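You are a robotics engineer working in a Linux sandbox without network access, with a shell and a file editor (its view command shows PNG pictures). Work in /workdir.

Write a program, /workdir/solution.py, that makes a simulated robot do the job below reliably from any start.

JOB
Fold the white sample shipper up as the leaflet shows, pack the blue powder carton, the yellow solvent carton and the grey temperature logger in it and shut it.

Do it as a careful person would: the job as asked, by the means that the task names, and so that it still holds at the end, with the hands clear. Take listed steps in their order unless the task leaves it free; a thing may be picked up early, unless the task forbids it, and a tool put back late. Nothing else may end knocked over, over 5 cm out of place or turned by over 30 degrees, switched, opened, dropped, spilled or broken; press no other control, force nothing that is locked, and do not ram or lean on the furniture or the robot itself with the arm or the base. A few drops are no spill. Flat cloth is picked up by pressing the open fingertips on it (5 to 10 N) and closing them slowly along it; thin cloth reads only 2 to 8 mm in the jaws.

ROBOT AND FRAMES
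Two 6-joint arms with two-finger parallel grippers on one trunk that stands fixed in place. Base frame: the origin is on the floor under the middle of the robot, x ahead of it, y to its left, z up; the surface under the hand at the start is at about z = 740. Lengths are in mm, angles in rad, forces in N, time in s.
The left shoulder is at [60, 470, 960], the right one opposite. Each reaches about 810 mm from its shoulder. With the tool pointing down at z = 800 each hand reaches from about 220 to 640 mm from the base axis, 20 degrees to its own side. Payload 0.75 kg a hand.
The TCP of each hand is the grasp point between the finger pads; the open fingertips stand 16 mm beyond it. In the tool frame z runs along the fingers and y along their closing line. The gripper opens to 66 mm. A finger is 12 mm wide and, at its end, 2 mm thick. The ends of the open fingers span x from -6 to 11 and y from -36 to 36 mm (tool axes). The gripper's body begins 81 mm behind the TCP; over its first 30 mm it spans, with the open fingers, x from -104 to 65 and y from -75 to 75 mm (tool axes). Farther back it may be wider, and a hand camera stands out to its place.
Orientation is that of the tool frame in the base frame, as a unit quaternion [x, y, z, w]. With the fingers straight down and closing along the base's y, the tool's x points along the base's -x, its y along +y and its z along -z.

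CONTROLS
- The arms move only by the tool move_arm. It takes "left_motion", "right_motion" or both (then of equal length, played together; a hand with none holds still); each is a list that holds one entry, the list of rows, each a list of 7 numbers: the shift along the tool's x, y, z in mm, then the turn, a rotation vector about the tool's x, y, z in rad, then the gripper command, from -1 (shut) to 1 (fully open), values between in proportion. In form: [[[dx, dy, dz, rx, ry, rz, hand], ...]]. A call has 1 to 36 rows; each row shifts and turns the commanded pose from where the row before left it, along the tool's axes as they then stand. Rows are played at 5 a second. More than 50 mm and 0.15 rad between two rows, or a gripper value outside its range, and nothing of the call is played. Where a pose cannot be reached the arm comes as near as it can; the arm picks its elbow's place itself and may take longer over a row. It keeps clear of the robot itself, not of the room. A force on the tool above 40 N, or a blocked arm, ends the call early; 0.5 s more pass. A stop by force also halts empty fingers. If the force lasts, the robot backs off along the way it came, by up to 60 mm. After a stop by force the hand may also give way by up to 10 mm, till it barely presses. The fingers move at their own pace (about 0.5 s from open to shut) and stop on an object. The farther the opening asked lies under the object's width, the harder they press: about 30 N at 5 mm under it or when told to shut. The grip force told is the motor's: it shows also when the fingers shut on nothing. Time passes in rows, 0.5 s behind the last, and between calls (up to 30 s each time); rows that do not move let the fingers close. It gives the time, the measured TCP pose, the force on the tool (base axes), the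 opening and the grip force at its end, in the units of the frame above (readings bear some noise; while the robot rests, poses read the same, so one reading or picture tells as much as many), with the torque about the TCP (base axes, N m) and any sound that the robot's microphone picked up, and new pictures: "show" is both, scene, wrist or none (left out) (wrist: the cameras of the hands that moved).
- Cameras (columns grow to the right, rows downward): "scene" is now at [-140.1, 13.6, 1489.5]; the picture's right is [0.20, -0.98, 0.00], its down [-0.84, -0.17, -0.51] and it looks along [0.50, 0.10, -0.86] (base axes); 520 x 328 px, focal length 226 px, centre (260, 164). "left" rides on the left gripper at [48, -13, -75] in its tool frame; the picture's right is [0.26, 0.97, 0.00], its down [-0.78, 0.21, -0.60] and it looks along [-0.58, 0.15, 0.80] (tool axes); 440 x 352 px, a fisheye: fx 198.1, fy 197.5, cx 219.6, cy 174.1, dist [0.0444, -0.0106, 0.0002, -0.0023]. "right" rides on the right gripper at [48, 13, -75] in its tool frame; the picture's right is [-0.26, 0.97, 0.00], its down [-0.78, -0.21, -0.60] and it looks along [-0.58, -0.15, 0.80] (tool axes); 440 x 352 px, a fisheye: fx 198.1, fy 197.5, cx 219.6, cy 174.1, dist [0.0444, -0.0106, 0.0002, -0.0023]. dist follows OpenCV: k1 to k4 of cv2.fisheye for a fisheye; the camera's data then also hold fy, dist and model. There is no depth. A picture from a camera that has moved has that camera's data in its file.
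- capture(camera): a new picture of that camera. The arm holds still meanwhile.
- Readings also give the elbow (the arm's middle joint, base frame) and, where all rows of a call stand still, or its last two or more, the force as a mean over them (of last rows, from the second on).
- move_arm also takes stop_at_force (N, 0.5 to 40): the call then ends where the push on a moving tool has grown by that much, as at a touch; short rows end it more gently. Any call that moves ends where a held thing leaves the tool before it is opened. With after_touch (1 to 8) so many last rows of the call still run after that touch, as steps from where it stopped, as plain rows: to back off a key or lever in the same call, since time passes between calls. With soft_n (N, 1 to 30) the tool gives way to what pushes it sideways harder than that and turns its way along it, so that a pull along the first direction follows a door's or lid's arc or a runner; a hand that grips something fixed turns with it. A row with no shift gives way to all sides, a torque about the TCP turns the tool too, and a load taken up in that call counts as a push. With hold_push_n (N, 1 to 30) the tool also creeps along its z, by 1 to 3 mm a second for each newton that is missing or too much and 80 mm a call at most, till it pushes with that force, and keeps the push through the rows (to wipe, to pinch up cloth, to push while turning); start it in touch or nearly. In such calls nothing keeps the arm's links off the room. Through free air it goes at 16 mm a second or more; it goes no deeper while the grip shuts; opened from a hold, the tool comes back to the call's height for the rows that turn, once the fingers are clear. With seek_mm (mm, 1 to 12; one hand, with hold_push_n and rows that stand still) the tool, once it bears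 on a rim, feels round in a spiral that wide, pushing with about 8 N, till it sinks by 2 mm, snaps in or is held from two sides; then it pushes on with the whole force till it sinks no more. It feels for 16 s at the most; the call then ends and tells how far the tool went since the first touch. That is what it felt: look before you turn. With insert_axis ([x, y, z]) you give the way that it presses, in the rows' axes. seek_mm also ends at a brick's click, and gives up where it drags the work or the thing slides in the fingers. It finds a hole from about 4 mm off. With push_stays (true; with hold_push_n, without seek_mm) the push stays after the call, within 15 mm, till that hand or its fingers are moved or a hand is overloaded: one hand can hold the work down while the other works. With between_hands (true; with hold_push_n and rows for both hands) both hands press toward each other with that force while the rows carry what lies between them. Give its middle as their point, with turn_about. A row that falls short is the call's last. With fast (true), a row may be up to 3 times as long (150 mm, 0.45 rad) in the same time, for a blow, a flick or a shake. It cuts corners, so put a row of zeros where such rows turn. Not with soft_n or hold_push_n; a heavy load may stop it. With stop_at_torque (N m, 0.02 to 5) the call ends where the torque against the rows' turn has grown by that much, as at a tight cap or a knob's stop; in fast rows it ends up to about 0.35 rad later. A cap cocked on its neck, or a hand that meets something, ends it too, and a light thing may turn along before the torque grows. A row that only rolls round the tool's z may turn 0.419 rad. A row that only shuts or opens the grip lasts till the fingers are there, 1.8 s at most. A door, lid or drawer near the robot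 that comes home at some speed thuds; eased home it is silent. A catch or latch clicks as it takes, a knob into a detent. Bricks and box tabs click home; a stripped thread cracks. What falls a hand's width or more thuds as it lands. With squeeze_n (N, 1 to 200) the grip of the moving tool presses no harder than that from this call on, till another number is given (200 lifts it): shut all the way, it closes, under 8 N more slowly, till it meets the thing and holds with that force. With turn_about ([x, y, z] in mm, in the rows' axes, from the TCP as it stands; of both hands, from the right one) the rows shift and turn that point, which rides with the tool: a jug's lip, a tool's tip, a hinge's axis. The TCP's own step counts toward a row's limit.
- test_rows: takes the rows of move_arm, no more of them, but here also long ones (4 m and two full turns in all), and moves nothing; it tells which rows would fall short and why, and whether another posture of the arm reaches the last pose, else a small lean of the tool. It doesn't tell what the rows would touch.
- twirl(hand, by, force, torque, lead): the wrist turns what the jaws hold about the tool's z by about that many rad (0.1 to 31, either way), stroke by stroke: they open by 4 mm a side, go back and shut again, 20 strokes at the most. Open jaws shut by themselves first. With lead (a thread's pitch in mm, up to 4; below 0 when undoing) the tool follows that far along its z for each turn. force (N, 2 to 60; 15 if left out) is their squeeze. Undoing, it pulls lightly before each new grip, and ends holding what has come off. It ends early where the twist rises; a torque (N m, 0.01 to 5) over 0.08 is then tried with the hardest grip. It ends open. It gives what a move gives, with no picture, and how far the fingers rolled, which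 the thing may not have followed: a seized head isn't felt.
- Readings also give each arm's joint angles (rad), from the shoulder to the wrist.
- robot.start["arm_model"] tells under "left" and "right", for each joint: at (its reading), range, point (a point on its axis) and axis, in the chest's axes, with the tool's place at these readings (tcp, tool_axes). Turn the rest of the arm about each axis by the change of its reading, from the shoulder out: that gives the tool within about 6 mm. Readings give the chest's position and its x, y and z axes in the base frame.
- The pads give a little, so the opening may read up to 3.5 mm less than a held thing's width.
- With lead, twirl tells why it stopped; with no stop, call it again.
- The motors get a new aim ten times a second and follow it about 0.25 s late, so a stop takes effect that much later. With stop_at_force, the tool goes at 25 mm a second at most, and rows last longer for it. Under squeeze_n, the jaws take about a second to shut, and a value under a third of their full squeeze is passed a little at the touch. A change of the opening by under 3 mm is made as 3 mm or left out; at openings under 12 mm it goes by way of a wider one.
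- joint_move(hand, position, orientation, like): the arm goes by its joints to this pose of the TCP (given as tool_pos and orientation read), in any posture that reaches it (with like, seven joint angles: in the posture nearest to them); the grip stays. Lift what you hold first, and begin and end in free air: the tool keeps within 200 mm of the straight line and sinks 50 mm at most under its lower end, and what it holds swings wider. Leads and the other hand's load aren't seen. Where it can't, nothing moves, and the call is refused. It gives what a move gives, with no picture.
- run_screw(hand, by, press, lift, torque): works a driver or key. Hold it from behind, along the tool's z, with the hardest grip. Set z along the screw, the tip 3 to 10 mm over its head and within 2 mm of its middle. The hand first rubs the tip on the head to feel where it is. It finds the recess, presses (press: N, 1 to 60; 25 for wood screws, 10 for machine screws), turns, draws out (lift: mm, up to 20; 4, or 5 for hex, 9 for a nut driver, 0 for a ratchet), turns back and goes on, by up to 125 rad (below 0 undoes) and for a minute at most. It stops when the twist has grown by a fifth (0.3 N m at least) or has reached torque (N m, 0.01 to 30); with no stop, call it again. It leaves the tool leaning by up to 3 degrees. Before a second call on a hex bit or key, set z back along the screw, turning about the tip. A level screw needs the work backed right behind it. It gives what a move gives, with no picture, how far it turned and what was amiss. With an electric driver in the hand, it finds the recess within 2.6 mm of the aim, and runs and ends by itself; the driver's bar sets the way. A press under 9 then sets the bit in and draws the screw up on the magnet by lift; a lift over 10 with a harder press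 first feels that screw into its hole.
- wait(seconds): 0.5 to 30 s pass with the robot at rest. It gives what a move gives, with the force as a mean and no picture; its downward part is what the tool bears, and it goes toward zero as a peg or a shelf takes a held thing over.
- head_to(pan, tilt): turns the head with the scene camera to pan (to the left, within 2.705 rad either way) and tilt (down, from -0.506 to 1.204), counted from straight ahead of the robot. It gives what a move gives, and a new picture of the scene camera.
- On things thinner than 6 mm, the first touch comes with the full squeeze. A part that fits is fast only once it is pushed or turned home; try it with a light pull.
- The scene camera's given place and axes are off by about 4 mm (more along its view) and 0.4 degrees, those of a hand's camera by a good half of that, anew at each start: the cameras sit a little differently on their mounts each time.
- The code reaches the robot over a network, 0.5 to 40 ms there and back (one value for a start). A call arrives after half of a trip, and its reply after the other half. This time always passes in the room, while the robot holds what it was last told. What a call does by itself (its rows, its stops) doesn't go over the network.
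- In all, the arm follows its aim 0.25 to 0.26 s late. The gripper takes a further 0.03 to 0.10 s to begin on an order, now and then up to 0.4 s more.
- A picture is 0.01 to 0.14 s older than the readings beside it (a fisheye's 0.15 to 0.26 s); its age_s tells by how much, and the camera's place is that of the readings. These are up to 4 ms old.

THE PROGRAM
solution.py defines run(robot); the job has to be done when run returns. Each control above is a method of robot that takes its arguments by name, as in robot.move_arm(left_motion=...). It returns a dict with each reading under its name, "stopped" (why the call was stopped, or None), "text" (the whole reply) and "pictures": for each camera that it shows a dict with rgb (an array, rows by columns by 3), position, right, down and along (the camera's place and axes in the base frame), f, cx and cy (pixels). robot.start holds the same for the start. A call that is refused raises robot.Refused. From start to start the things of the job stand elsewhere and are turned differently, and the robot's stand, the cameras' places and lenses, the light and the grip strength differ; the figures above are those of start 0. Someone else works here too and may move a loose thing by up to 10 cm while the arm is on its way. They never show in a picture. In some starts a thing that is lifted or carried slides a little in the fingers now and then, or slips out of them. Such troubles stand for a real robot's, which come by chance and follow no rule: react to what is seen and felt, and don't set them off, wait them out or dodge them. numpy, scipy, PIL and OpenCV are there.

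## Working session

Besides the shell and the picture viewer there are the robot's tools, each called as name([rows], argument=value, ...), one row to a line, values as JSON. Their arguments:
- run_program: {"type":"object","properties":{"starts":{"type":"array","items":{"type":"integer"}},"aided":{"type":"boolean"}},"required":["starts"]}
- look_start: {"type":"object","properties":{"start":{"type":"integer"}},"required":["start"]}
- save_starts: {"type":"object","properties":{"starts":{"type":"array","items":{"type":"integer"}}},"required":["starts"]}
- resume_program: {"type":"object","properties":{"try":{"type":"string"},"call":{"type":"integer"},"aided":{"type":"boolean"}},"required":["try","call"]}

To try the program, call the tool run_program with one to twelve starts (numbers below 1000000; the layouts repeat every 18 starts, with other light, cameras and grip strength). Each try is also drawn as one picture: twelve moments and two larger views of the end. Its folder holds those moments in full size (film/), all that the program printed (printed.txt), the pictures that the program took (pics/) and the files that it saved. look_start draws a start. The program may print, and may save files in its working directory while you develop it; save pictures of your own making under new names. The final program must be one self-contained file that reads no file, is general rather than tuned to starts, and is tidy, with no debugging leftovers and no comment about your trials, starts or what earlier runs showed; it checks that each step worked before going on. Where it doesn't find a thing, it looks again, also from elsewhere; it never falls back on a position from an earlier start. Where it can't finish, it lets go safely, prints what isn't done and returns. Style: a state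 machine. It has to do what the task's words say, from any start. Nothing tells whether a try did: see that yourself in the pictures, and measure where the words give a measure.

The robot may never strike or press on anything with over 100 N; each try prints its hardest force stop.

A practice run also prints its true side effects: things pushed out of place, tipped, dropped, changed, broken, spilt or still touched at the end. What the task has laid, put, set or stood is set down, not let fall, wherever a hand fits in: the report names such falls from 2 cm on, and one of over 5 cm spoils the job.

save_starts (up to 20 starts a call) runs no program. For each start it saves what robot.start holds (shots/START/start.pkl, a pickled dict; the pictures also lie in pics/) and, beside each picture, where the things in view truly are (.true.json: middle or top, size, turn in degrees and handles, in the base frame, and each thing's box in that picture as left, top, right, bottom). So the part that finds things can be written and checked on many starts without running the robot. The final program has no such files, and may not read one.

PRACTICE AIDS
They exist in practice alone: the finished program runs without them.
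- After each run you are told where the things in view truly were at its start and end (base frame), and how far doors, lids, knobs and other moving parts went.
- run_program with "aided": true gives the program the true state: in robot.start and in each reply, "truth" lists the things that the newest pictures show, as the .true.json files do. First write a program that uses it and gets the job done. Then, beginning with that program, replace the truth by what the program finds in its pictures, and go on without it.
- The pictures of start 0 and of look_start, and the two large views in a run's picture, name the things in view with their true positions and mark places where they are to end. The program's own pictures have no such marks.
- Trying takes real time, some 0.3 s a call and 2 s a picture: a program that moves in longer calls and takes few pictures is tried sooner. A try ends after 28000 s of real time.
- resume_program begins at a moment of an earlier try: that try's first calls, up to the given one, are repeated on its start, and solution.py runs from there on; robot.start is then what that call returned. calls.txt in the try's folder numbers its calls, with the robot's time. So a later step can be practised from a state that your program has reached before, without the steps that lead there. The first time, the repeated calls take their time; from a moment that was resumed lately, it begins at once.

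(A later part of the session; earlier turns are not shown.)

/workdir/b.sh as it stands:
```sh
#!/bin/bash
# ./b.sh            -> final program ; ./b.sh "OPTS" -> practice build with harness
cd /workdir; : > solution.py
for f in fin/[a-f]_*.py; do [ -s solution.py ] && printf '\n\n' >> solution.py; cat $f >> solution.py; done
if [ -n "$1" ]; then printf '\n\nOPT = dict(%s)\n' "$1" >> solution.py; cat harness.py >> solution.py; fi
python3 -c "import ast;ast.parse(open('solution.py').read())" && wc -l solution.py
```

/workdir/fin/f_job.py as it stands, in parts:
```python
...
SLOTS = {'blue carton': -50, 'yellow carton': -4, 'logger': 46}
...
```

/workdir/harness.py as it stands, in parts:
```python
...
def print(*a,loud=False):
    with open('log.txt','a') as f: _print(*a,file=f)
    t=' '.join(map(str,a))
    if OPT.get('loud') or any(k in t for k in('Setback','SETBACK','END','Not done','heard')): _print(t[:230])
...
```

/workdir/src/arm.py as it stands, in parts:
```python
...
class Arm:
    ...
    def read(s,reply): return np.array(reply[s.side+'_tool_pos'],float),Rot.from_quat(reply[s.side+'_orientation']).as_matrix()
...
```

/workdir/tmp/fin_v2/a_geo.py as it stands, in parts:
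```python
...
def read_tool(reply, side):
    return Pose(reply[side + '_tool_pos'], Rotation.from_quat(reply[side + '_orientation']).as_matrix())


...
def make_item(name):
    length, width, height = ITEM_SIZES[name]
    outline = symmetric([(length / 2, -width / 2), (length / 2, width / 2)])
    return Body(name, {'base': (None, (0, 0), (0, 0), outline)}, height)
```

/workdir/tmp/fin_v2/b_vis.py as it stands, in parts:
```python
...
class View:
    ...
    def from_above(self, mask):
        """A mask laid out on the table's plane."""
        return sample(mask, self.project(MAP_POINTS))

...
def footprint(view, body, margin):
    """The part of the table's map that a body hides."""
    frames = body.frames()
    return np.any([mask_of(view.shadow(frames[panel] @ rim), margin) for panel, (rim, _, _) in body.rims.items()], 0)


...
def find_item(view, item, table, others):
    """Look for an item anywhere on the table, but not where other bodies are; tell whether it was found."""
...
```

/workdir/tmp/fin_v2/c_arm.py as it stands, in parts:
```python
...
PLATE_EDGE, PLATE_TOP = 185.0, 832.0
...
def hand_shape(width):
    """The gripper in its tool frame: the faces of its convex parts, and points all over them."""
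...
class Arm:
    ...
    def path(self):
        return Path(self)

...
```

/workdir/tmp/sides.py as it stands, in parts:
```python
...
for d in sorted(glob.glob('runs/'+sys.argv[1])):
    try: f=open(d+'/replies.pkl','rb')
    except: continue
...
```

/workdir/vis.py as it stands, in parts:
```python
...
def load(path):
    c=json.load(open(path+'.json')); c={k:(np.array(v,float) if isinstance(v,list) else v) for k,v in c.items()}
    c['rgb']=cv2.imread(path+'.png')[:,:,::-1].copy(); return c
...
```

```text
END t=874 real=740 at 384 -27 0 err 0 -5 -1 RW88(+1) FL85(-26) LID94(+1) RBE89(-1) BW87(-2) LW88(-0) RS89(+3) LBE89(-1) RFE90(-8) LS90(+3) LFE90(-7) FW89(-0) WT91(-9) IW88(+7)

start 155: the program ran to its end; ended at 277 s after 102 calls; force stops 0; side effects: none; picture: runs/068_start155/film.png
truly, at the start (base frame, mm): white sample shipper middle [456.0, 329.0, 741.0], turned -158.0 degrees; blue powder carton middle [469.0, -49.0, 755.0], turned -103.0 degrees; white sample shipper inside top [457.0, 327.0, 743.0], turned -158.0 degrees; yellow solvent carton middle [369.0, 71.0, 755.0], turned 96.0 degrees; grey temperature logger middle [268.0, -38.0, 749.0], turned 99.0 degrees; white sample shipper right lid wing middle [426.0, 145.0, 741.0], turned to 0.0 degrees (shut 90.0, open 0.0); white sample shipper front wall middle [426.0, 404.0, 741.0], turned to -0.0 degrees (shut 90.0, open 0.0); white sample shipper wall top middle [416.0, 427.0, 741.0], turned to -0.0 degrees (shut 90.0, open 0.0); white sample shipper right side middle [356.0, 288.0, 741.0], turned to 0.0 degrees (shut 90.0, open 0.0); white sample shipper right front ear middle [325.0, 365.0, 741.0], turned to -0.0 degrees (shut 90.0, open 0.0); white sample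 shipper inner wall middle [407.0, 449.0, 741.0], turned to 0.0 degrees (shut 90.0, open 0.0); white sample shipper back wall middle [487.0, 254.0, 741.0], turned to -0.0 degrees (shut 90.0, open 0.0); white sample shipper left side middle [556.0, 370.0, 741.0], turned to 0.0 degrees (shut 90.0, open 0.0); white sample shipper left front ear middle [525.0, 446.0, 741.0], turned to -0.0 degrees (shut 90.0, open 0.0); white sample shipper right back ear middle [386.0, 214.0, 741.0], turned to 0.0 degrees (shut 90.0, open 0.0); white sample shipper lid flap middle [542.0, 118.0, 741.0], turned to 0.0 degrees (shut 90.0, open 0.0)
truly, at the end (base frame, mm): white sample shipper middle [456.0, 329.0, 741.0], turned -158.0 degrees; blue powder carton middle [304.0, -247.0, 755.0], turned 1.0 degrees; white sample shipper inside top [457.0, 327.0, 743.0], turned -158.0 degrees; yellow solvent carton middle [407.0, -245.0, 773.0], turned 179.0 degrees; grey temperature logger middle [399.0, -243.0, 749.0], turned -178.0 degrees; white sample shipper right front ear middle [325.0, 365.0, 741.0], turned to -0.0 degrees (shut 90.0, open 0.0); white sample shipper inner wall middle [407.0, 449.0, 741.0], turned to 0.0 degrees (shut 90.0, open 0.0); white sample shipper wall top middle [416.0, 427.0, 741.0], turned to -0.0 degrees (shut 90.0, open 0.0); white sample shipper front wall middle [426.0, 404.0, 741.0], turned to -0.0 degrees (shut 90.0, open 0.0); white sample shipper right side middle [356.0, 288.0, 741.0], turned to 0.0 degrees (shut 90.0, open 0.0); white sample shipper left front ear middle [525.0, 446.0, 741.0], turned to -0.0 degrees (shut 90.0, open 0.0); white sample shipper right back ear middle [386.0, 214.0, 741.0], turned to 0.0 degrees (shut 90.0, open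 0.0); white sample shipper back wall middle [487.0, 254.0, 741.0], turned to -0.0 degrees (shut 90.0, open 0.0); white sample shipper left side middle [556.0, 370.0, 741.0], turned to 0.0 degrees (shut 90.0, open 0.0); white sample shipper right lid wing middle [426.0, 145.0, 741.0], turned to 0.0 degrees (shut 90.0, open 0.0); white sample shipper left back ear middle [586.0, 295.0, 741.0], turned to 0.0 degrees (shut 90.0, open 0.0)
truly, parts that move: white sample shipper right lid wing turns from 90 (shut) to 0 (open) degrees: 0 at the start, 0 to 0 on the way, 0 at the end; white sample shipper front wall turns from 90 (shut) to 0 (open) degrees: -0 at the start, -0 to -0 on the way, -0 at the end; white sample shipper wall top turns from 90 (shut) to 0 (open) degrees: -0 at the start, -0 to -0 on the way, -0 at the end; white sample shipper right side turns from 90 (shut) to 0 (open) degrees: 0 at the start, 0 to 0 on the way, 0 at the end; white sample shipper right front ear turns from 90 (shut) to 0 (open) degrees: -0 at the start, -0 to -0 on the way, -0 at the end; white sample shipper inner wall turns from 90 (shut) to 0 (open) degrees: 0 at the start, 0 to 0 on the way, 0 at the end; white sample shipper back wall turns from 90 (shut) to 0 (open) degrees: -0 at the start, -0 to -0 on the way, -0 at the end; white sample shipper left side turns from 90 (shut) to 0 (open) degrees: 0 at the start, 0 to 0 on the way, 0 at the end
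41 SETBACK [('clear', 1650), ('approach', 1515), ('plan', 1483)]
Setback while moving the items out of the way: the left hand cannot move the logger.
51 SETBACK [('clear', 1650), ('approach', 1515), ('plan', 1483)]
Setback while moving the items out of the way: the left hand cannot move the logger.
61 SETBACK [('clear', 1650), ('approach', 1515), ('plan', 1483)]
Setback while moving the items out of the way: the left hand cannot move the logger.
71 SETBACK [('clear', 1650), ('approach', 1515), ('plan', 1483)]
Setback while moving the items out of the way: the left hand cannot move the logger.
82 SETBACK [('clear', 1650), ('approach', 1515), ('plan', 1483)]
Setback while moving the items out of the way: the left hand cannot move the logger.
92 SETBACK [('clear', 1650), ('approach', 1515), ('plan', 1483)]
Setback while moving the items out of the way: the left hand cannot move the logger.
102 SETBACK [('clear', 1650), ('approach', 1515), ('plan', 1483)]
END t=277 real=208 at 456 329 -158 err 5 -1 0
```

```bash
cd /workdir; head -40 runs/068_start126/log.txt | cut -c1-260; echo; head -45 runs/068_start155/log.txt | cut -c1-260
```

```text
== 0 SURVEY t=0 real=0
3 survey.find_box 194-0 at 362 279 6 err 2 1 0 
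== 3 CALIBRATE t=5 real=9
12 calibrate_arms.calibrate 193-0 at 362 279 6 err 1 0 0 
12 cal 703-0 at 362 279 6 err -8 7 0  [ 0.2 -0.3  0.5 -2.8  2.3  0.6] [-0.9 -0.6  0.6  4.4 -0.5  1.5]
== 12 CLEAR t=42 real=27
13 items blue 314 -67 117 (err -4 12 2) yell 311 30 60 (err -1 8 7) logg 228 -56 51 (err -5 7 -3) 
14 match 0.78 blue 317 -69 114 (err -1 10 -1)
== 18 CLEAR t=60 real=38
19 items blue 311 -240 177 (err -4 12 -2) yell 311 30 60 (err -1 8 7) logg 228 -56 54 (err -5 7 0) 
20 match 0.67 logg 228 -56 57 (err -5 7 3)
21 SETBACK [('clear', 1651), ('run', 1526), ('play', 990)]
Setback while moving the items out of the way: a move ended early: right hand out of reach, approached as far as the arm can: row 6 (row 6: the arm would meet the robot's body; short by 11.0 mm and 0.0 rad).
27 recover.find_box 191-0 at 362 279 6 err -6 6 0 
== 27 CLEAR t=78 real=47
28 items blue 311 -240 177 (err -4 12 -2) yell 311 30 60 (err -1 8 7) logg 229 -56 54 (err -4 7 0) 
29 match 0.66 logg 227 -56 54 (err -6 7 0)
30 match 0.69 logg 229 -56 54 (err -4 7 0)
31 SETBACK [('clear', 1651), ('run', 1526), ('play', 990)]
Setback while moving the items out of the way: a move ended early: right hand out of reach, approached as far as the arm can: row 6 (row 6: the arm would meet the robot's body; short by 5.0 mm and 0.0 rad).
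37 recover.find_box 191-0 at 362 279 6 err -7 5 0 
== 37 CLEAR t=98 real=58
38 items blue 311 -240 177 (err -4 12 -2) yell 311 30 60 (err -1 8 7) logg 228 -56 51 (err -5 7 -3) 
39 match 0.65 logg 227 -56 57 (err -6 7 3)
40 match 0.69 logg 233 -56 57 (err -0 7 3)
41 match 0.67 logg 228 -56 54 (err -5 7 0)
43 match 0.67 logg 228 -57 54 (err -5 6 0)
44 SETBACK [('clear', 1651), ('run', 1526), ('play', 990)]
Setback while moving the items out of the way: a move ended early: left hand out of reach, approached as far as the arm can: row 4 (row 4: the arm would meet the robot's body; short by 4.0 mm and 0.0 rad).
50 recover.find_box 193-0 at 362 279 6 err -7 7 0 
== 50 CLEAR t=139 real=86
51 items blue 311 -240 177 (err -4 12 -2) yell 311 30 60 (err -1 8 7) logg 229 -56 51 (err -4 7 -3) 
52 match 0.66 logg 227 -56 57 (err -6 7 3)
53 match 0.69 logg 233 -56 57 (err 0 7 3)
54 match 0.65 logg 229 -56 54 (err -4 7 0)
56 match 0.67 logg 229 -57 54 (err -4 6 0)
57 SETBACK [('clear', 1651), ('run', 1526), ('play', 990)]
Setback while moving the items out of the way: a move ended early: left hand out of reach, approached as far as the arm can: row 4 (row 4: the arm would meet the robot's body; short by 3.0 mm and 0.0 rad).
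63 recover.find_box 189-0 at 362 279 6 err -7 6 0 
== 63 CLEAR t=179 real=117

== 0 SURVEY t=0 real=0
3 survey.find_box 217-0 at 456 329 -158 err -3 10 0 
== 3 CALIBRATE t=5 real=9
12 calibrate_arms.calibrate 217-0 at 456 329 -158 err -3 9 0 
12 cal 1072-0 at 456 329 -158 err 7 -1 0  [ 0.2  0.2 -0.3 -0.4 -1.3 -3.7] [-1.4  0.4 -0.3  2.4 -0.8  3.5]
== 12 CLEAR t=40 real=27
13 items blue 470 -49 75 (err 1 0 -2) yell 375 71 102 (err 6 0 6) logg 272 -37 99 (err 4 1 0) 
14 match 0.81 blue 477 -50 78 (err 8 -1 1)
== 18 CLEAR t=60 real=39
19 items blue 307 -247 0 (err 3 -0 -1) yell 375 71 102 (err 6 0 6) logg 272 -37 99 (err 4 1 0) 
20 match 0.75 logg 275 -34 99 (err 7 4 0)
== 24 CLEAR t=78 real=48
25 items blue 307 -247 0 (err 3 -0 -1) yell 375 71 102 (err 6 0 6) logg 398 -245 177 (err 4 0 -3) 
26 match 0.81 yell 378 71 96 (err 9 0 0)
== 30 CLEAR t=98 real=59
31 items blue 306 -247 0 (err 2 0 -1) yell 490 -241 0 (err 5 2 1) logg 504 -247 3 (err 110 -2 3) 
32 match 0.68 logg 483 -243 0 (err 89 2 0)
== 36 CLEAR t=119 real=75
37 items blue 306 -247 0 (err 2 -0 -1) yell 420 -249 3 (err 13 -4 4) logg 439 -258 0 (err 40 -15 -2) 
38 match 0.42 logg 418 -241 168 (err 19 2 -14)
39 match 0.77 logg 399 -240 0 (err -0 3 -2)
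40 match 0.72 logg 405 -243 177 (err 6 0 -5)
41 SETBACK [('clear', 1650), ('approach', 1515), ('plan', 1483)]
Setback while moving the items out of the way: the left hand cannot move the logger.
46 recover.find_box 218-0 at 456 329 -158 err 6 -0 0 
== 46 CLEAR t=143 real=95
47 items blue 307 -247 0 (err 3 -0 -1) yell 420 -249 0 (err 13 -4 1) logg 439 -258 0 (err 40 -15 -2) 
48 match 0.43 logg 418 -243 168 (err 19 0 -14)
49 match 0.78 logg 397 -240 3 (err -2 3 1)
50 match 0.65 logg 405 -244 177 (err 6 -1 -5)
51 SETBACK [('clear', 1650), ('approach', 1515), ('plan', 1483)]
Setback while moving the items out of the way: the left hand cannot move the logger.
56 recover.find_box 218-0 at 456 329 -158 err 5 -0 0 
== 56 CLEAR t=166 real=115
57 items blue 307 -247 0 (err 3 -0 -1) yell 420 -249 3 (err 13 -4 4) logg 439 -258 0 (err 40 -15 -2) 
58 match 0.44 logg 418 -241 168 (err 19 2 -14)
59 match 0.78 logg 397 -240 0 (err -2 3 -2)
60 match 0.70 logg 405 -243 177 (err 6 0 -5)
61 SETBACK [('clear', 1650), ('approach', 1515), ('plan', 1483)]
Setback while moving the items out of the way: the left hand cannot move the logger.
66 recover.find_box 218-0 at 456 329 -158 err 5 -0 0 
== 66 CLEAR t=190 real=135
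67 items blue 306 -247 0 (err 2 -0 -1) yell 420 -249 0 (err 13 -4 1) logg 439 -258 0 (err 40 -15 -2) 
68 match 0.42 logg 418 -241 168 (err 19 2 -14)
69 match 0.77 logg 399 -240 0 (err -0 3 -2)
```

```bash
cd /workdir && cat fin/b_vis.py
```

```text
# ---------------------------------------------------------------------------- pictures

BRIGHT, DIM, DARK = 2, 1, 0
MAP_STEP = 4.0
MAP_X, MAP_Y = np.arange(40, 960, MAP_STEP), np.arange(-640, 760, MAP_STEP)
MAP_POINTS = np.stack([*np.meshgrid(MAP_X, MAP_Y, indexing='ij'), np.full((len(MAP_X), len(MAP_Y)), TABLE)], -1)


def sample(image, pixels):
    """Bilinear lookup at (column, row) positions; zero outside the image."""
    flat = pixels.reshape(len(pixels), -1, 2).astype(np.float32)
    return cv2.remap(image, flat[..., 0], flat[..., 1], cv2.INTER_LINEAR).reshape(pixels.shape[:-1] + image.shape[2:])


def map_pixels(points):
    return (points[..., 1::-1] - [MAP_Y[0], MAP_X[0]]) / MAP_STEP


def ramp(values, low, high):
    return np.clip((values - low) / (high - low), 0, 1).astype(np.float32)


def picture_pose(picture):
    axes = np.array([picture['right'], picture['down'], picture['along']], float).T
    return Pose(picture['position'], Rotation.from_matrix(axes).as_matrix())


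class View:
    """One picture, with soft masks for the teal table, white card, grey things, and blue and yellow print.

    `brink` is the x of the table's front edge; nearer things are seen against the floor or the robot.
    """

    def __init__(self, camera, picture, mount, brink):
        self.camera, self.brink = camera, brink
        self.focal = np.array([picture['f'], picture.get('fy', picture['f'])])
        self.centre = np.array([picture['cx'], picture['cy']]) - (0 if 'dist' in picture else 0.5)
        self.fisheye = picture.get('dist')
        self.read = self.pose = picture_pose(picture)
        self.joints = None if mount is None else inverse(camera, self.read @ mount.inverse())
        self.jitter = np.zeros(6)
        self.rgb = np.asarray(picture['rgb'], np.float32)
        self.light = self.rgb @ np.float32([0.6, 0.2, 0.2])
        self._classify()

    def _classify(self):
        smooth = cv2.GaussianBlur(self.rgb, (0, 0), 0.5 if self.fisheye is None else 1.0) + 4
        red, green, blue = np.moveaxis(smooth, -1, 0)
        cyan, cold = np.log(green / red), np.log(blue / green)
        likely = (cyan > 0.17) & (cyan < 0.9) & (abs(cold) < 0.25) & (green > 50)
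        on_work_area = self.project(MAP_POINTS[60:140, 95:280].reshape(-1, 3)).round().astype(int)
        on_work_area = on_work_area[((on_work_area >= 0) & (on_work_area < red.shape[::-1])).all(1)]
        area = np.zeros(red.shape, np.uint8)
        area[on_work_area[:, 1], on_work_area[:, 0]] = 1
        likely &= cv2.dilate(area, np.ones((5, 5), np.uint8)) > 0
        if likely.sum() < 300:
            self.table = self.card = self.grey = self.blue = self.yellow = np.zeros(red.shape, np.float32)
            return
        likely &= green > 0.65 * np.percentile(green[likely], 80)
        colour = np.median(smooth[likely], axis=0)
        tint = np.log(colour[1] / colour[0])
        cyan, cold = cyan / tint, cold - np.log(colour[2] / colour[1])
        cold *= 1 + 1.5 * ramp(blue, 225, 255) * (cold > 0)
        self.blue = ramp(cold, 0.12, 0.25) * ramp(blue / colour[2], 0.5, 0.7)
        self.yellow = ramp(-cold, 0.25, 0.5) * ramp(red / colour[0], 0.8, 1.2)
        self.table = ramp(cyan, 0.5, 0.8) * ramp(abs(cold), 0.2, 0.1) * ramp(green / colour[1], 0.4, 0.55)
        self.card = ramp(cyan, 0.7, 0.45) * ramp(red / colour[0], 1.1, 1.4)
        self.grey = ramp(cyan, 0.7, 0.45) * ramp(red / colour[0], 0.85, 1.15)

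    def project(self, points):
        local = (points - self.pose.p) @ self.pose.R
        across = np.hypot(local[..., 0], local[..., 1]) + 1e-9
        angle = np.minimum(np.arctan2(across, local[..., 2]), 1.45)
        if self.fisheye is None:
            radius = np.tan(angle)
        else:
            radius = angle * np.polyval([*self.fisheye[::-1], 1], angle ** 2)
        return self.centre + self.focal * local[..., :2] * (radius / across)[..., None]

    def from_above(self, mask):
        """A mask laid out on the table's plane."""
        return sample(mask, self.project(MAP_POINTS))

    def shadow(self, points, height=TABLE):
        """Where points appear to lie on a level plane."""
        rays = points - self.pose.p
        return self.pose.p + rays * (height - self.pose.p[2]) / np.minimum(rays[..., 2:], -1)


def face_light(frame, eye):
    """How bright the face of a panel that the eye sees should be, and whether that is its inner face."""
    inner = (eye - frame.p) @ frame.R[:, 2] > 0
    rising = frame.R[2, 2] if inner else -frame.R[2, 2]
    return (BRIGHT if rising > 0.5 else DIM if inner and rising > -0.35 else DARK), inner


def first_hit(body, frames, eye, points):
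    """Along the rays through the points: how far the first panel lies (1 at the point), and its light."""
    depth, light = np.full(len(points), np.inf), np.full(len(points), DARK)
    for panel, (mask, corner) in body.stencils.items():
        shade, inner = face_light(frames[panel], eye)
        origin, rays = frames[panel].inverse() @ eye, (points - eye) @ frames[panel].R
        reach = (body.thickness * inner - origin[2]) / np.where(abs(rays[:, 2]) < 1e-6, 1e-6, rays[:, 2])
        spots = np.clip(origin[:2] + rays[:, :2] * reach[:, None] - corner, -9, 999)
        hit = (sample(mask, spots) > 0.3) & (reach > 0) & (reach < depth)
        depth[hit], light[hit] = reach[hit], shade
    return depth, light


class Outline:
    """Points on a body's visible edges in a view, each with the way from bright to dark in the picture."""

    def __init__(self, view, body, changes=None):
        frames, eye = body.frames(changes), view.pose.p
        parts = []
        for index, (panel, (rim, ways, cut)) in enumerate(body.rims.items()):
            frame = frames[panel]
            shade, inner = face_light(frame, eye)
            near, far = (frame @ (rim + UP * body.thickness * top) for top in (inner, not inner))
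            parts.append((near, far, ways @ frame.R.T, np.cross(ways, UP) @ frame.R.T, cut,
                          np.full(len(rim), shade), np.full(len(rim), index)))
        near, far, ways, outs, cut, shade, panels = (np.concatenate(column) for column in zip(*parts))
        sideways = unit(np.cross(near - eye, ways))
        sideways *= np.sign((sideways * outs).sum(1))[:, None]
        pixel = np.linalg.norm(near - eye, axis=1) / view.focal[0]
        rim_width = np.maximum(((far - near) * sideways).sum(1), 0) / pixel
        step = sideways * pixel[:, None]
        seen = first_hit(body, frames, eye, near - outs)[0] > 0.99
        depth, inside = first_hit(body, frames, eye, near - 2 * step)
        seen &= np.isfinite(depth) & (depth > 0.95) & (inside >= shade) & (pixel > 0.2)
        depth, outside = first_hit(body, frames, eye, near + (rim_width[:, None] + 2) * step)
        seen &= depth > 0.97
        free = np.isinf(depth)
        falling = (shade > DARK) & ((outside == DARK) | (cut & (rim_width > 2)))
        rising = (shade == DARK) & (outside == BRIGHT) & cut
        points = near + step * (rim_width * rising)[:, None]
        pixels = view.project(points)
        along = unit(view.project(points + ways) - pixels)
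        across = np.stack([along[:, 1], -along[:, 0]], 1)
        across *= (np.sign(((view.project(points + step) - pixels) * across).sum(1)) * (1 - 2 * rising))[:, None]
        keep = seen & (falling | rising) & ((pixels > 3) & (pixels < np.array(view.rgb.shape[1::-1]) - 4)).all(1)
        self.points, self.pixels, self.across, self.panels = points[keep], pixels[keep], across[keep], panels[keep]
        self.free, self.rim_width = free[keep], rim_width[keep]
        self.over_brink = view.shadow(self.points)[:, 0] < view.brink + 12

    def backdrop(self, view, pixels):
        """How much the pixels that belong to each point look like what lies behind the body there."""
        return np.where(self.over_brink[:, None], 1 - sample(view.card, pixels), sample(view.table, pixels))

    def find_edges(self, view, reach):
        """How far from each point the bright card ends, and where such an edge shows at all."""
        steps = np.arange(-reach - 3, reach + 3.1, 0.5)
        line = self.pixels[:, None] + steps[:, None] * self.across[:, None]
        along = self.across[:, None, ::-1] * [1, -1]
        before, light, after = (sample(view.light, line + shift * along) for shift in (-1, 0, 1))
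        light = (before + 2 * light + after) / 4
        drop, sideways = light[:, 4:-8] - light[:, 8:-4], abs(before - after)[:, 6:-6]
        beyond = self.backdrop(view, line[:, 6:-6] + (self.rim_width[:, None, None] + 2.5) * self.across[:, None])
        valid = np.where(self.free[:, None], beyond > 0.5, reach <= 3) & (sample(view.card, line[:, 3:-9]) > 0.5)
        merit = drop * valid * (drop > 2 * sideways) * (1 - 0.5 * (steps[6:-6] / (reach + 1)) ** 2)
        best = np.clip(merit.argmax(1), 1, merit.shape[1] - 2)
        rows = np.arange(len(best))
        before, peak, after = (drop[rows, best + k] for k in (-1, 0, 1))
        found = (merit[rows, best] > 15) & (peak >= 0.9 * np.maximum(before, after))
        fine = np.clip(0.5 * (before - after) / np.minimum(before - 2 * peak + after, -1e-3), -1, 1)
        return steps[6:-6][best] + 0.5 * fine, found

    def agreement(self, view):
        """Counts of free edge points with card inside and none outside, and with table on both sides."""
        if not self.free.any():
            return 0.0, 0.0
        gap = 1.5 if view.fisheye is None else 4
        inner, outer = self.pixels - gap * self.across, self.pixels + (gap + self.rim_width[:, None]) * self.across
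        return (sample(view.card, inner) @ (self.backdrop(view, outer[:, None])[:, 0] * self.free),
                sample(view.table, inner) @ (sample(view.table, outer) * self.free))


class Eyes:
    """Fits bodies to pictures, and learns how the joints and cameras are off their readings.

    The errors of a camera are six joint offsets, its shift and turn on the mount, and the
    number of pixels by which bright card bleeds over an edge.
    """

    HAND_DOUBT = [1.2, 1.2, 1.2, 1.8, 1.8, 1.8, 1.5, 1.5, 3.0, 0.25, 0.25, 0.25, 0.4]
    SCENE_DOUBT = [1e-3] * 6 + [4, 4, 6, 0.4, 0.4, 0.4, 0.3]
    JITTER = np.array([0.5, 0.5, 0.5, 0.12, 0.12, 0.12])
    BLOCKS = {'left': slice(0, 13), 'right': slice(13, 26), 'scene': slice(26, 39)}

    def __init__(self, start):
        self.errors, self.brink = np.zeros(39), 0.0
        self.cov = np.diag(np.square(2 * self.HAND_DOUBT + self.SCENE_DOUBT))
        self.mounts = {side: read_tool(start, side).inverse() @ picture_pose(start['pictures'][side]) for side in SIGN}

    def joint_offsets(self, side):
        return self.errors[self.BLOCKS[side]][:6].copy()

    def view(self, camera, picture):
        view = View(camera, picture, self.mounts.get(camera), self.brink)
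        self._place(view, self.errors)
        return view

    def _place(self, view, errors):
        """Set the view's pose, and give the camera's twist for each error and each jitter."""
        own, pose, twists = errors[self.BLOCKS[view.camera]], view.read, np.zeros((18, 6))
        if view.joints is not None:
            tool, axes, origins = chain(view.camera, view.joints + own[:6])
            pose = tool @ self.mounts[view.camera]
            twists[:6] = np.hstack([np.cross(origins, axes), axes]) * RAD
        pose = pose @ Pose(own[6:9], rot(own[9:12]))
        view.pose = Pose(pose.p + view.jitter[:3], rot(view.jitter[3:]) @ pose.R)
        for first, axes in ((6, pose.R.T), (12, np.eye(3))):
            twists[first:first + 3, :3] = axes
            twists[first + 3:first + 6] = np.hstack([np.cross(view.pose.p, axes), axes]) * RAD
        return twists

    @staticmethod
    def _body_slopes(body, wrenches, panels):
        """How the outline's points move outward with each entry of the body's state."""
        frames = body.frames()
        turn = lambda point, axis: wrenches @ np.r_[np.cross(point, axis), axis] * RAD
        slopes = [wrenches[:, 0], wrenches[:, 1], turn(body.pose.p, UP)]
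        for hinge in body.hinges:
            point, axis = body.crease(hinge)
            carried = np.array([body.carries(hinge, panel) for panel in body.panels])
            slopes.append(turn(frames[hinge] @ point, frames[hinge].R @ axis) * carried[panels])
        return np.stack(slopes, 1)

    def fit(self, body, views, reaches=(10, 6, 3, 2, 2), learn=False):
        """Adjust the body's state to the edges in the views, and count the edge points that match.

        With `learn`, the errors of joints and cameras found on the way are kept.
        """
        keys, size = list(body.state), len(body.state)
        prior = np.r_[self.errors, [body[key] for key in keys], np.zeros(6 * len(views))]
        guess = np.r_[prior[:39 + size], np.ravel([view.jitter for view in views])]
        stiffness = np.diag(np.r_[np.ones(39), list(body.doubt.values()), np.tile(self.JITTER, len(views))] ** -2.0)
        stiffness[:39, :39] = np.linalg.inv(self.cov)
        for reach in reaches:
            rows, misses, noise, spread = [np.zeros((0, len(guess)))], [[]], [[]], [[]]
            for number, view in enumerate(views):
                twists = self._place(view, guess)
                outline = Outline(view, body)
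                if not len(outline.points):
                    continue
                pixels = max(1.5, reach / 2) if view.fisheye is None else reach
                offsets, found = outline.find_edges(view, pixels)
                points, across = outline.points[found], outline.across[found]
                slope = np.stack([((view.project(points + step) - outline.pixels[found]) * across).sum(1)
                                  for step in np.eye(3) * 0.1], 1) / 0.1
                wrenches = np.hstack([slope, np.cross(points, slope)])
                block, own = self.BLOCKS[view.camera], 39 + size + 6 * number
                row = np.zeros((len(points), len(guess)))
                row[:, block] = np.c_[-wrenches @ twists[:12].T, np.ones(len(points))]
                row[:, 39:39 + size] = self._body_slopes(body, wrenches, outline.panels[found])
                row[:, own:own + 6] = -wrenches @ twists[12:].T
                rows.append(row)
                misses.append(offsets[found] - guess[block][12])
                noise.append(np.hypot(0.6, 0.8 * np.linalg.norm(slope, axis=1)))
                spread.append(np.full(len(points), pixels / 4))
            rows, misses, noise, spread = (np.concatenate(part) for part in (rows, misses, noise, spread))
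            step = np.zeros(len(guess))
            for tolerance in (3, 1.5, 1, 1):
                weight = 1 / (1 + ((misses - rows @ step) / (tolerance * np.maximum(spread, noise / 2))) ** 2) / noise ** 2
                normal = stiffness + rows.T @ (rows * weight[:, None])
                step = np.linalg.solve(normal, rows.T @ (weight * misses) + stiffness @ (prior - guess))
            guess += step
            body.state.update(zip(keys, guess[39:]))
            for view, jitter in zip(views, guess[39 + size:].reshape(-1, 6)):
                view.jitter = jitter.copy()
        cov = np.linalg.inv(normal)
        body.doubt.update(zip(keys, np.sqrt(np.diag(cov)[39:])))
        for view in views:
            self._place(view, guess)
        if learn:
            self.errors, self.cov = guess[:39], cov[:39, :39]
        return int((abs(misses - rows @ step) < noise).sum())

    def learn_height(self, side, slopes, miss):
        """Take in that a fingertip which touches a known surface reads `miss` too low."""
        row = np.zeros(39)
        row[self.BLOCKS[side]][:6] = slopes
        gain = self.cov @ row / (row @ self.cov @ row + 0.7 ** 2)
        self.errors = self.errors + gain * miss
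        self.cov = self.cov - np.outer(gain, row @ self.cov)


def search(view, body, yaws, shifts):
    """Score the body's silhouette for these yaws and shifts on the table; best (score, x, y, yaw) first."""
    card, table = (cv2.GaussianBlur(view.from_above(mask), (0, 0), 0.8) for mask in (view.card, view.table))
    results = []
    for yaw in yaws:
        outline = Outline(view, body, {'yaw': yaw})
        chosen = np.flatnonzero(outline.free)[::2]
        if len(chosen) < 5:
            continue
        spots = view.shadow(outline.points[chosen])
        ahead = np.stack([((view.project(spots + step) - outline.pixels[chosen]) * outline.across[chosen]).sum(1)
                          for step in np.eye(3)], 1) * [1, 1, 0]
        inner, outer = (map_pixels(spots + way * 8 * unit(ahead)) + shifts[:, None, ::-1] / MAP_STEP for way in (-1, 1))
        scores = (sample(card, inner) * sample(table, outer) - 0.7 * sample(table, inner)).sum(1)
        results.append((scores.max(), *(shifts[scores.argmax()] + [body['x'], body['y']]), yaw))
    return sorted(results, reverse=True)


def align(view, body):
    """Shift a hand camera's view so that it roughly agrees with the body; tell whether it shows the body."""
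    found = search(view, body, body['yaw'] + np.arange(-8, 9, 2), grid(48, 4))
    if not found or found[0][0] < 12:
        return False
    _, x, y, yaw = found[0]
    moved = body.pose @ (on_table(x, y, yaw).inverse() @ view.pose.p)
    view.jitter = np.r_[moved - view.pose.p, 0, 0, body['yaw'] - yaw]
    return True


def grid(reach, step):
    line = np.arange(-reach, reach + 0.1, step)
    return np.array(list(itertools.product(line, line)))


def mask_of(points, margin=0):
    """The convex hull of points as a mask on the map of the table, grown by a margin."""
    mask = np.zeros(MAP_POINTS.shape[:2], np.uint8)
    hull = cv2.convexHull(map_pixels(points).round().astype(np.int32))
    cv2.fillConvexPoly(mask, hull, 1)
    cv2.polylines(mask, [hull], True, 1, 1 + 2 * round(margin / MAP_STEP))
    return mask > 0


def footprint(view, body, margin):
    """The part of the table's map that a body hides."""
    frames = body.frames()
    return np.any([mask_of(view.shadow(frames[panel] @ rim), margin) for panel, (rim, _, _) in body.rims.items()], 0)


def blobs(mask):
    """The connected parts of a mask, largest first."""
    count, labels, stats, _ = cv2.connectedComponentsWithStats(mask.astype(np.uint8))
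    return [labels == k for k in sorted(range(1, count), key=lambda k: -stats[k, 4])[:12]]


def grown(mask, cells):
    return cv2.dilate(mask.astype(np.uint8), np.ones((2 * cells + 1,) * 2, np.uint8)) > 0


class Table:
    """The table top as the scene camera shows it, and what stands at its back."""

    def __init__(self, view, blank):
        covered = footprint(view, blank, 8)
        teal = view.from_above(view.table) > 0.7
        top = blobs(grown(~grown(~teal, 2), 2) | covered)[0]
        self.edge = cv2.convexHull(MAP_POINTS[top & ~covered][:, :2].astype(np.float32))
        self.front = self.edge[:, 0, 0].min()
        white = (view.from_above(view.card) > 0.5) & ~covered & (MAP_POINTS[..., 0] > 480)
        standing = sum((blob for blob in blobs(white) if blob.sum() > 500), np.zeros_like(white)) > 0
        foot = MAP_POINTS[standing & grown(top, 2)][::3]
        self.back = foot[abs(foot[:, 1] - 50) < 250, 0].min(initial=self.front + 420)
        self.wall = (foot[:, None] + np.outer(np.arange(0, 300, 30), [0.15, 0, 1])).reshape(-1, 3)

    def margin(self, point):
        """How far inside the table's visible edge a point lies."""
        return cv2.pointPolygonTest(self.edge, (float(point[0]), float(point[1])), True)


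def item_colour(view, name):
    return {'blue carton': view.blue, 'yellow carton': view.yellow}.get(name, view.card)


def closed(image, size):
    return cv2.morphologyEx(image, cv2.MORPH_CLOSE, cv2.getStructuringElement(cv2.MORPH_ELLIPSE, (size, size)))


def item_evidence(view, item, points, tray):
    """How much these points speak for or against an item. In the tray, only colour or print tell it from card."""
    own, pixels = item_colour(view, item.name), view.project(points)
    others = sum(colour for colour in (view.blue, view.yellow) if colour is not own)
    if tray is None:
        return closed(sample(np.maximum(own, 0.8 * view.grey * (1 - others)) - view.table - others, pixels), 9)
    if item.name == 'logger':
        paper = closed(view.light, 7)
        floor = (abs(tray.inverse() @ points - [0, 3, 0])[..., :2] < [76, 46]).all(-1)
        marks = sample(ramp(1 - view.light / (paper + 10), 0.12, 0.22) * closed(view.grey, 7), pixels) * floor
    else:
        marks = sample(own, pixels)
    return 1.3 * closed(marks, 17) - 2 * closed(sample(others, pixels), 17) - 0.3


def match_item(view, item, reach, tray=None):
    """Set the item to its best place within reach of its present one; give the share of it that shows."""
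    step, half = 1.5, 70 + reach
    line = np.arange(-half, half + 0.1, step)
    middle = item.pose @ (UP * item.thickness)
    evidence = item_evidence(view, item, middle + np.stack([*np.meshgrid(line, line), np.zeros((len(line),) * 2)], -1), tray)
    outline = np.array([(x, y, 0) for x, y in item.panels['base'][3]])
    results = []
    for yaw in np.arange(0, 180, 3):
        top, bottom = (view.shadow(on_table(item['x'], item['y'], yaw) @ (outline + UP * z), middle[2])
                       for z in (item.thickness, 0))
        template = np.zeros((len(line) - 2 * int(reach / step),) * 2, np.float32)
        for corners, weight in ((np.vstack([top, bottom]), 0.3), (top, 1.0)):
            spots = ((corners - middle)[:, :2] / step + (len(template) - 1) / 2) * 8
            cv2.fillConvexPoly(template, cv2.convexHull(spots.astype(np.int32)), weight, shift=3)
        scores = cv2.GaussianBlur(cv2.matchTemplate(evidence, template, cv2.TM_CCORR), (0, 0), 1)
        _, score, _, place = cv2.minMaxLoc(scores)
        results.append((score, *((np.array(place) - (len(scores) - 1) / 2) * step), yaw, score / template.sum()))
    results = np.array(results)
    results[:, 0] += np.roll(results[:, 0], 1) + np.roll(results[:, 0], -1)
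    _, dx, dy, yaw, share = results[results[:, 0].argmax()]
    item.state.update(x=item['x'] + dx, y=item['y'] + dy, yaw=yaw)
    return share


def find_item(view, item, table, others):
    """Look for an item anywhere on the table, but not where other bodies are; tell whether it was found."""
    mask = view.from_above(item_colour(view, item.name)) > 0.4
    if item.name == 'logger':
        mask &= ~grown(view.from_above(np.maximum(view.blue, view.yellow)) > 0.4, 4)
        mask &= ~np.any([footprint(view, body, 6) for body in others], 0)
    teal = view.from_above(view.table)
    best = (0.12, None)
    for blob in blobs(grown(mask, 1)):
        middle = MAP_POINTS[blob].mean(0)
        if 40 < blob.sum() < 600 and table.margin(middle) > -70 and middle[0] < table.back + 40:
            item.state.update(zip('xy', view.shadow(middle, TABLE + item.thickness)))
            share = match_item(view, item, 24)
            surround = teal[footprint(view, item, 28) & ~footprint(view, item, 16)].mean()
            if share > 0.3:
                best = max(best, (share * surround, dict(item.state)), key=lambda entry: entry[0])
    item.state.update(best[1] or {})
    return best[1] is not None
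```

```bash
cd /workdir && cat mo.py | head -30; python3 - <<'E'
import pickle,cv2,numpy as np
p=pickle.load(open('runs/068_start155/c31_scene.pic','rb'));im=cv2.imdecode(p['rgb'],1)[...,::-1]
a=cv2.resize(im[100:260,300:460],None,fx=5,fy=5,interpolation=cv2.INTER_CUBIC)
p=pickle.load(open('runs/068_start155/c25_scene.pic','rb'));im=cv2.imdecode(p['rgb'],1)[...,::-1]
b=cv2.resize(im[100:260,300:460],None,fx=5,fy=5,interpolation=cv2.INTER_CUBIC)
cv2.imwrite('tmp/a.png',np.hstack([b,a]))
E
```

```text
"""mo.py RUN scale cols 214r 214s ... -> tmp/a.png (pictures saved by the harness, by call number)"""
import sys,cv2,pickle,numpy as np
d=sys.argv[1];k=float(sys.argv[2]);n=int(sys.argv[3]);ims=[]
for f in sys.argv[4:]:
    cam={'r':'right','l':'left','s':'scene','S':'scene'}[f[-1]]
    im=cv2.imdecode(pickle.load(open(f'runs/{d}/c{f[:-1]}_{cam}.pic','rb'))['rgb'],1)[:,:,::-1]
    if f[-1]=='s': im=cv2.resize(im[110:260,195:382],(440,352),interpolation=cv2.INTER_CUBIC)
    elif f[-1]=='S': im=cv2.resize(im[:,55:465],(440,352))
    else: im=im[::-1,::-1]
    im=cv2.resize((255*(im/255.)**.8).astype(np.uint8),None,fx=k,fy=k,interpolation=cv2.INTER_CUBIC);cv2.putText(im,f,(3,14),0,.5,(0,255,255),1);ims.append(im)
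while len(ims)%n: ims.append(ims[0]*0)
cv2.imwrite('tmp/a.png',np.vstack([np.hstack(ims[i:i+n]) for i in range(0,len(ims),n)]))
```

View /workdir/tmp/a.png

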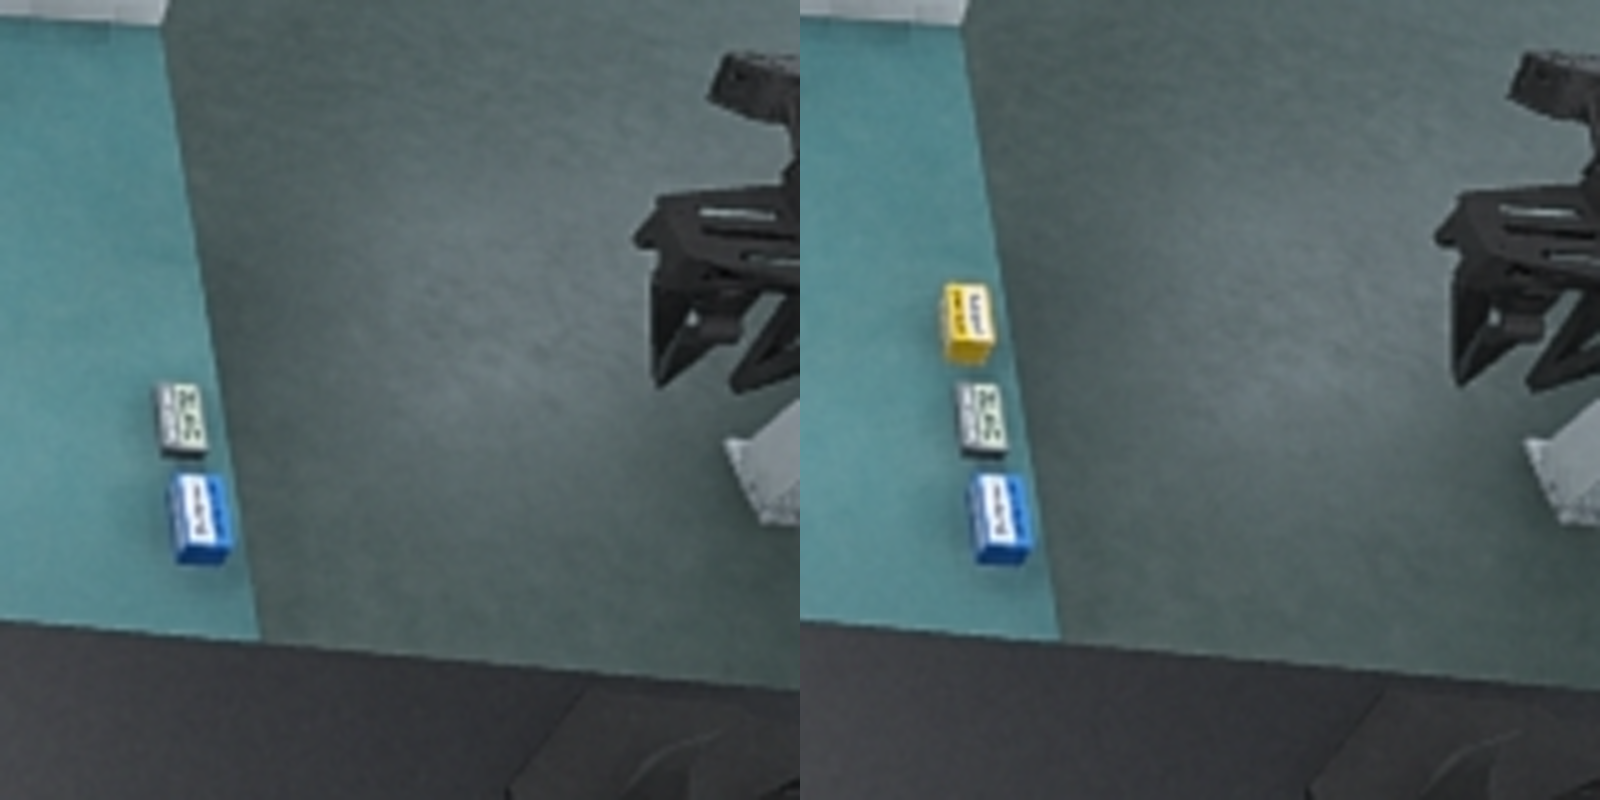

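```bash
cd /workdir && ./b.sh "setbacks=6" && cat > tmp/ld.py <<'E'
"""exec'd helper: loads solution code + snapshots offline"""
import sys,os,pickle,glob
sys.path.insert(0,'/workdir')
for f in sorted(glob.glob('/workdir/fin/[a-f]_*.py')): exec(compile(open(f).read(),f,'exec'))
np.set_printoptions(precision=2,suppress=True,linewidth=200,legacy='1.25')
class _Un(pickle.Unpickler):
    def persistent_load(s,k): return None if k=='robot' else globals()[k]
def snap(run,k): return _Un(open(f'/workdir/runs/{run}/snap{k}.pkl','rb')).load()
def pic(run,k,cam):
    p=pickle.load(open(f'/workdir/runs/{run}/c{k}_{cam}.pic','rb'));p['rgb']=cv2.imdecode(p['rgb'],1);return p
E
cat > tmp/d1.py <<'E'
exec(open('tmp/ld.py').read())
job,h=snap('068_start155',30)
view=job.eyes.view('scene',pic('068_start155',31,'scene'))
_m=match_item
def match_item(v,it,*a):
    p=(it['x'],it['y']);s=_m(v,it,*a)
    teal=v.from_above(v.table);sur=teal[footprint(v,it,28)&~footprint(v,it,16)].mean()
    print(it.name,np.array(p),'->',it['x'],it['y'],it['yaw'],'share',s,'sur',sur);return s
others=[job.box]
for n in SLOTS:
    it=make_item(n);print(find_item(view,it,job.table,others));others.append(it)
ims=[np.dstack([m]*3)[100:260,300:460]*255 for m in (view.card,view.table,view.yellow,view.blue,view.grey)]
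cv2.imwrite('tmp/a.png',cv2.resize(np.hstack(ims),None,fx=2,fy=2,interpolation=cv2.INTER_NEAREST))
E
python3 tmp/d1.py
```

```text
2177 solution.py
blue carton [ 298.99 -243.96] -> 306.49416077325264 -246.961880203116 0.0 share 0.7669327259063721 sur 0.75621384
True
yellow carton [ 471.71 -233.79] -> 489.70539442861883 -241.29106851665614 0.0 share 0.8628643155097961 sur 0.72136265
True
logger [ 397.76 -244.6 ] -> 399.25723835078173 -244.60181877066535 177.0 share 0.6945176720619202 sur 0.62984717
logger [ 513.37 -263.79] -> 504.37436745674245 -247.28819299097228 3.0 share 0.6034722328186035 sur 0.76987237
True[ WARN:0@0.537] global loadsave.cpp:1063 imwrite_ Unsupported depth image for selected encoder is fallbacked to CV_8U.
```

View /workdir/tmp/a.png

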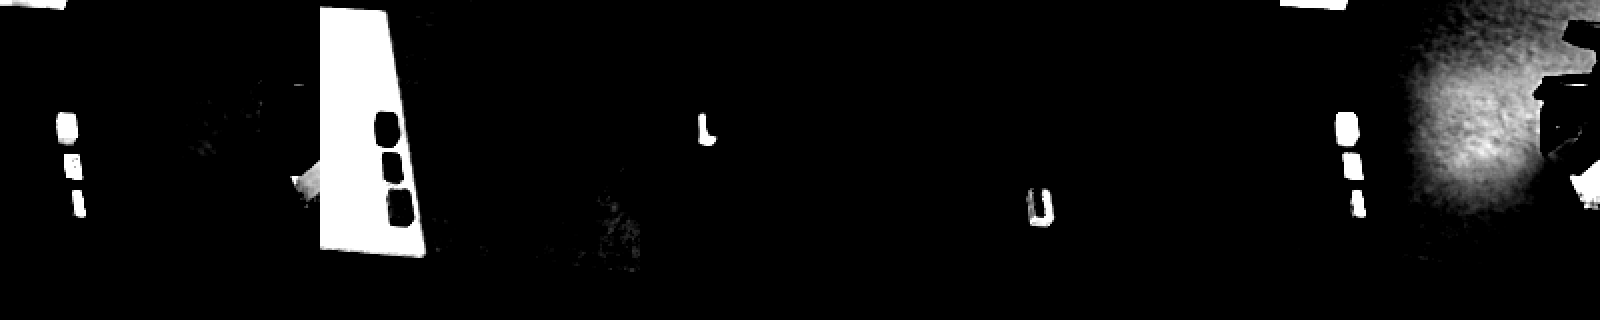

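```bash
cd /workdir && cat > tmp/d2.py <<'E'
exec(open('tmp/ld.py').read())
import re
def replies(run):
    f=open(f'runs/{run}/replies.pkl','rb');out=[]
    while 1:
        try: out.append(pickle.load(f))
        except EOFError: return out
for d in sorted(glob.glob('runs/0[4-6]*')):
    run=d[5:]
    if not os.path.exists(d+'/replies.pkl'): continue
    R=replies(run)
    for i,(n,name,w,kw,r,t) in enumerate(R):
        l=[x for x in r['text'].splitlines() if "robot's body" in x]
        if l:
            side='left' if 'left hand' in l[0] else 'right'
            T=read_tool(r,side);faces,own=hand_shape(2*round(r[side+'_width']/2));P=T@own
            g=np.maximum(P[:,0]-PLATE_EDGE,P[:,2]-PLATE_TOP);k=g.argmin()
            print(run,n,w,l[0][-70:],'| tcp',T.p.round(),'z',T.R[:,2],'gap %.0f'%g[k],own[k].round(),P[k].round())
E
python3 tmp/d2.py; grep -n "match\|items" runs/068_start144/log.txt | head
```

```text
068_start126 21 clear  6: the arm would meet the robot's body; short by 11.0 mm and 0.0 rad) | tcp [236. -52. 773.] z [ 0.05 -0.02 -1.  ] gap -7 [ 28.  49. -55.] [177. -53. 825.]
068_start126 24 recover.let_go.regain  5: the arm would meet the robot's body; short by 15.0 mm and 0.0 rad) | tcp [236. -54. 772.] z [ 0.05 -0.03 -1.  ] gap -9 [ 28.  56. -55.] [170. -51. 823.]
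068_start126 31 clear w 6: the arm would meet the robot's body; short by 5.0 mm and 0.0 rad) | tcp [240. -53. 765.] z [-0.08 -0.25 -0.97] gap -5 [ 28.  58. -55.] [180. -32. 822.]
068_start126 44 clear w 4: the arm would meet the robot's body; short by 4.0 mm and 0.0 rad) | tcp [226. -66. 790.] z [-0.03 -0.06 -1.  ] gap -3 [ 21.  41. -37.] [182. -57. 828.]
068_start126 57 clear w 4: the arm would meet the robot's body; short by 3.0 mm and 0.0 rad) | tcp [229. -66. 788.] z [-0.03 -0.06 -1.  ] gap -0 [ 21.  41. -37.] [185. -57. 826.]
068_start126 66 clear w 6: the arm would meet the robot's body; short by 8.0 mm and 0.0 rad) | tcp [236. -52. 768.] z [ 0.05 -0.03 -1.  ] gap -7 [ 28.  48. -55.] [178. -54. 820.]
068_start126 69 recover.let_go.regain (hand on the robot's body); the commanded pose is now the measured one | tcp [236. -54. 766.] z [ 0.05 -0.03 -1.  ] gap -14 [ 28.  56. -55.] [170. -51. 818.]
068_start126 70 let_go.regain.settle (hand on the robot's body); the commanded pose is now the measured one | tcp [236. -54. 766.] z [ 0.05 -0.03 -1.  ] gap -14 [ 28.  56. -55.] [170. -51. 818.]
068_start126 80 clear w 6: the arm would meet the robot's body; short by 6.0 mm and 0.0 rad) | tcp [241. -52. 764.] z [-0.08 -0.25 -0.97] gap -3 [ 28.  58. -55.] [182. -31. 821.]
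068_start126 89 clear w 6: the arm would meet the robot's body; short by 8.0 mm and 0.0 rad) | tcp [236. -52. 768.] z [ 0.06 -0.03 -1.  ] gap -8 [ 28.  48. -55.] [177. -53. 819.]
7:13 items blue 313 -69 117 (err -5 10 2) yell 309 29 60 (err -3 7 7) logg 229 -56 54 (err -4 7 0) 
8:14 match 0.82 blue 312 -73 114 (err -6 6 -1)
10:19 items blue 307 -243 0 (err -5 10 0) yell 310 30 60 (err -2 8 7) logg 229 -56 54 (err -4 7 0) 
11:20 match 0.67 logg 227 -57 57 (err -6 6 3)
12:21 match 0.72 logg 229 -57 54 (err -4 6 0)
14:26 items blue 309 -243 0 (err -3 10 0) yell 310 30 60 (err -2 8 7) logg 399 -242 0 (err -5 10 1) 
15:27 match 0.87 yell 307 30 54 (err -5 8 1)
17:32 items blue 309 -244 0 (err -3 9 0) yell 490 -247 3 (err -4 9 3) logg 401 -241 0 (err -3 11 1) 
116:222 items blue 312 -245 0 (err -0 8 0) yell 495 -248 3 (err 1 8 3) logg 405 -242 177 (err 1 10 -2) 
117:223 match 0.79 blue 313 -246 0 (err 1 7 0)
```

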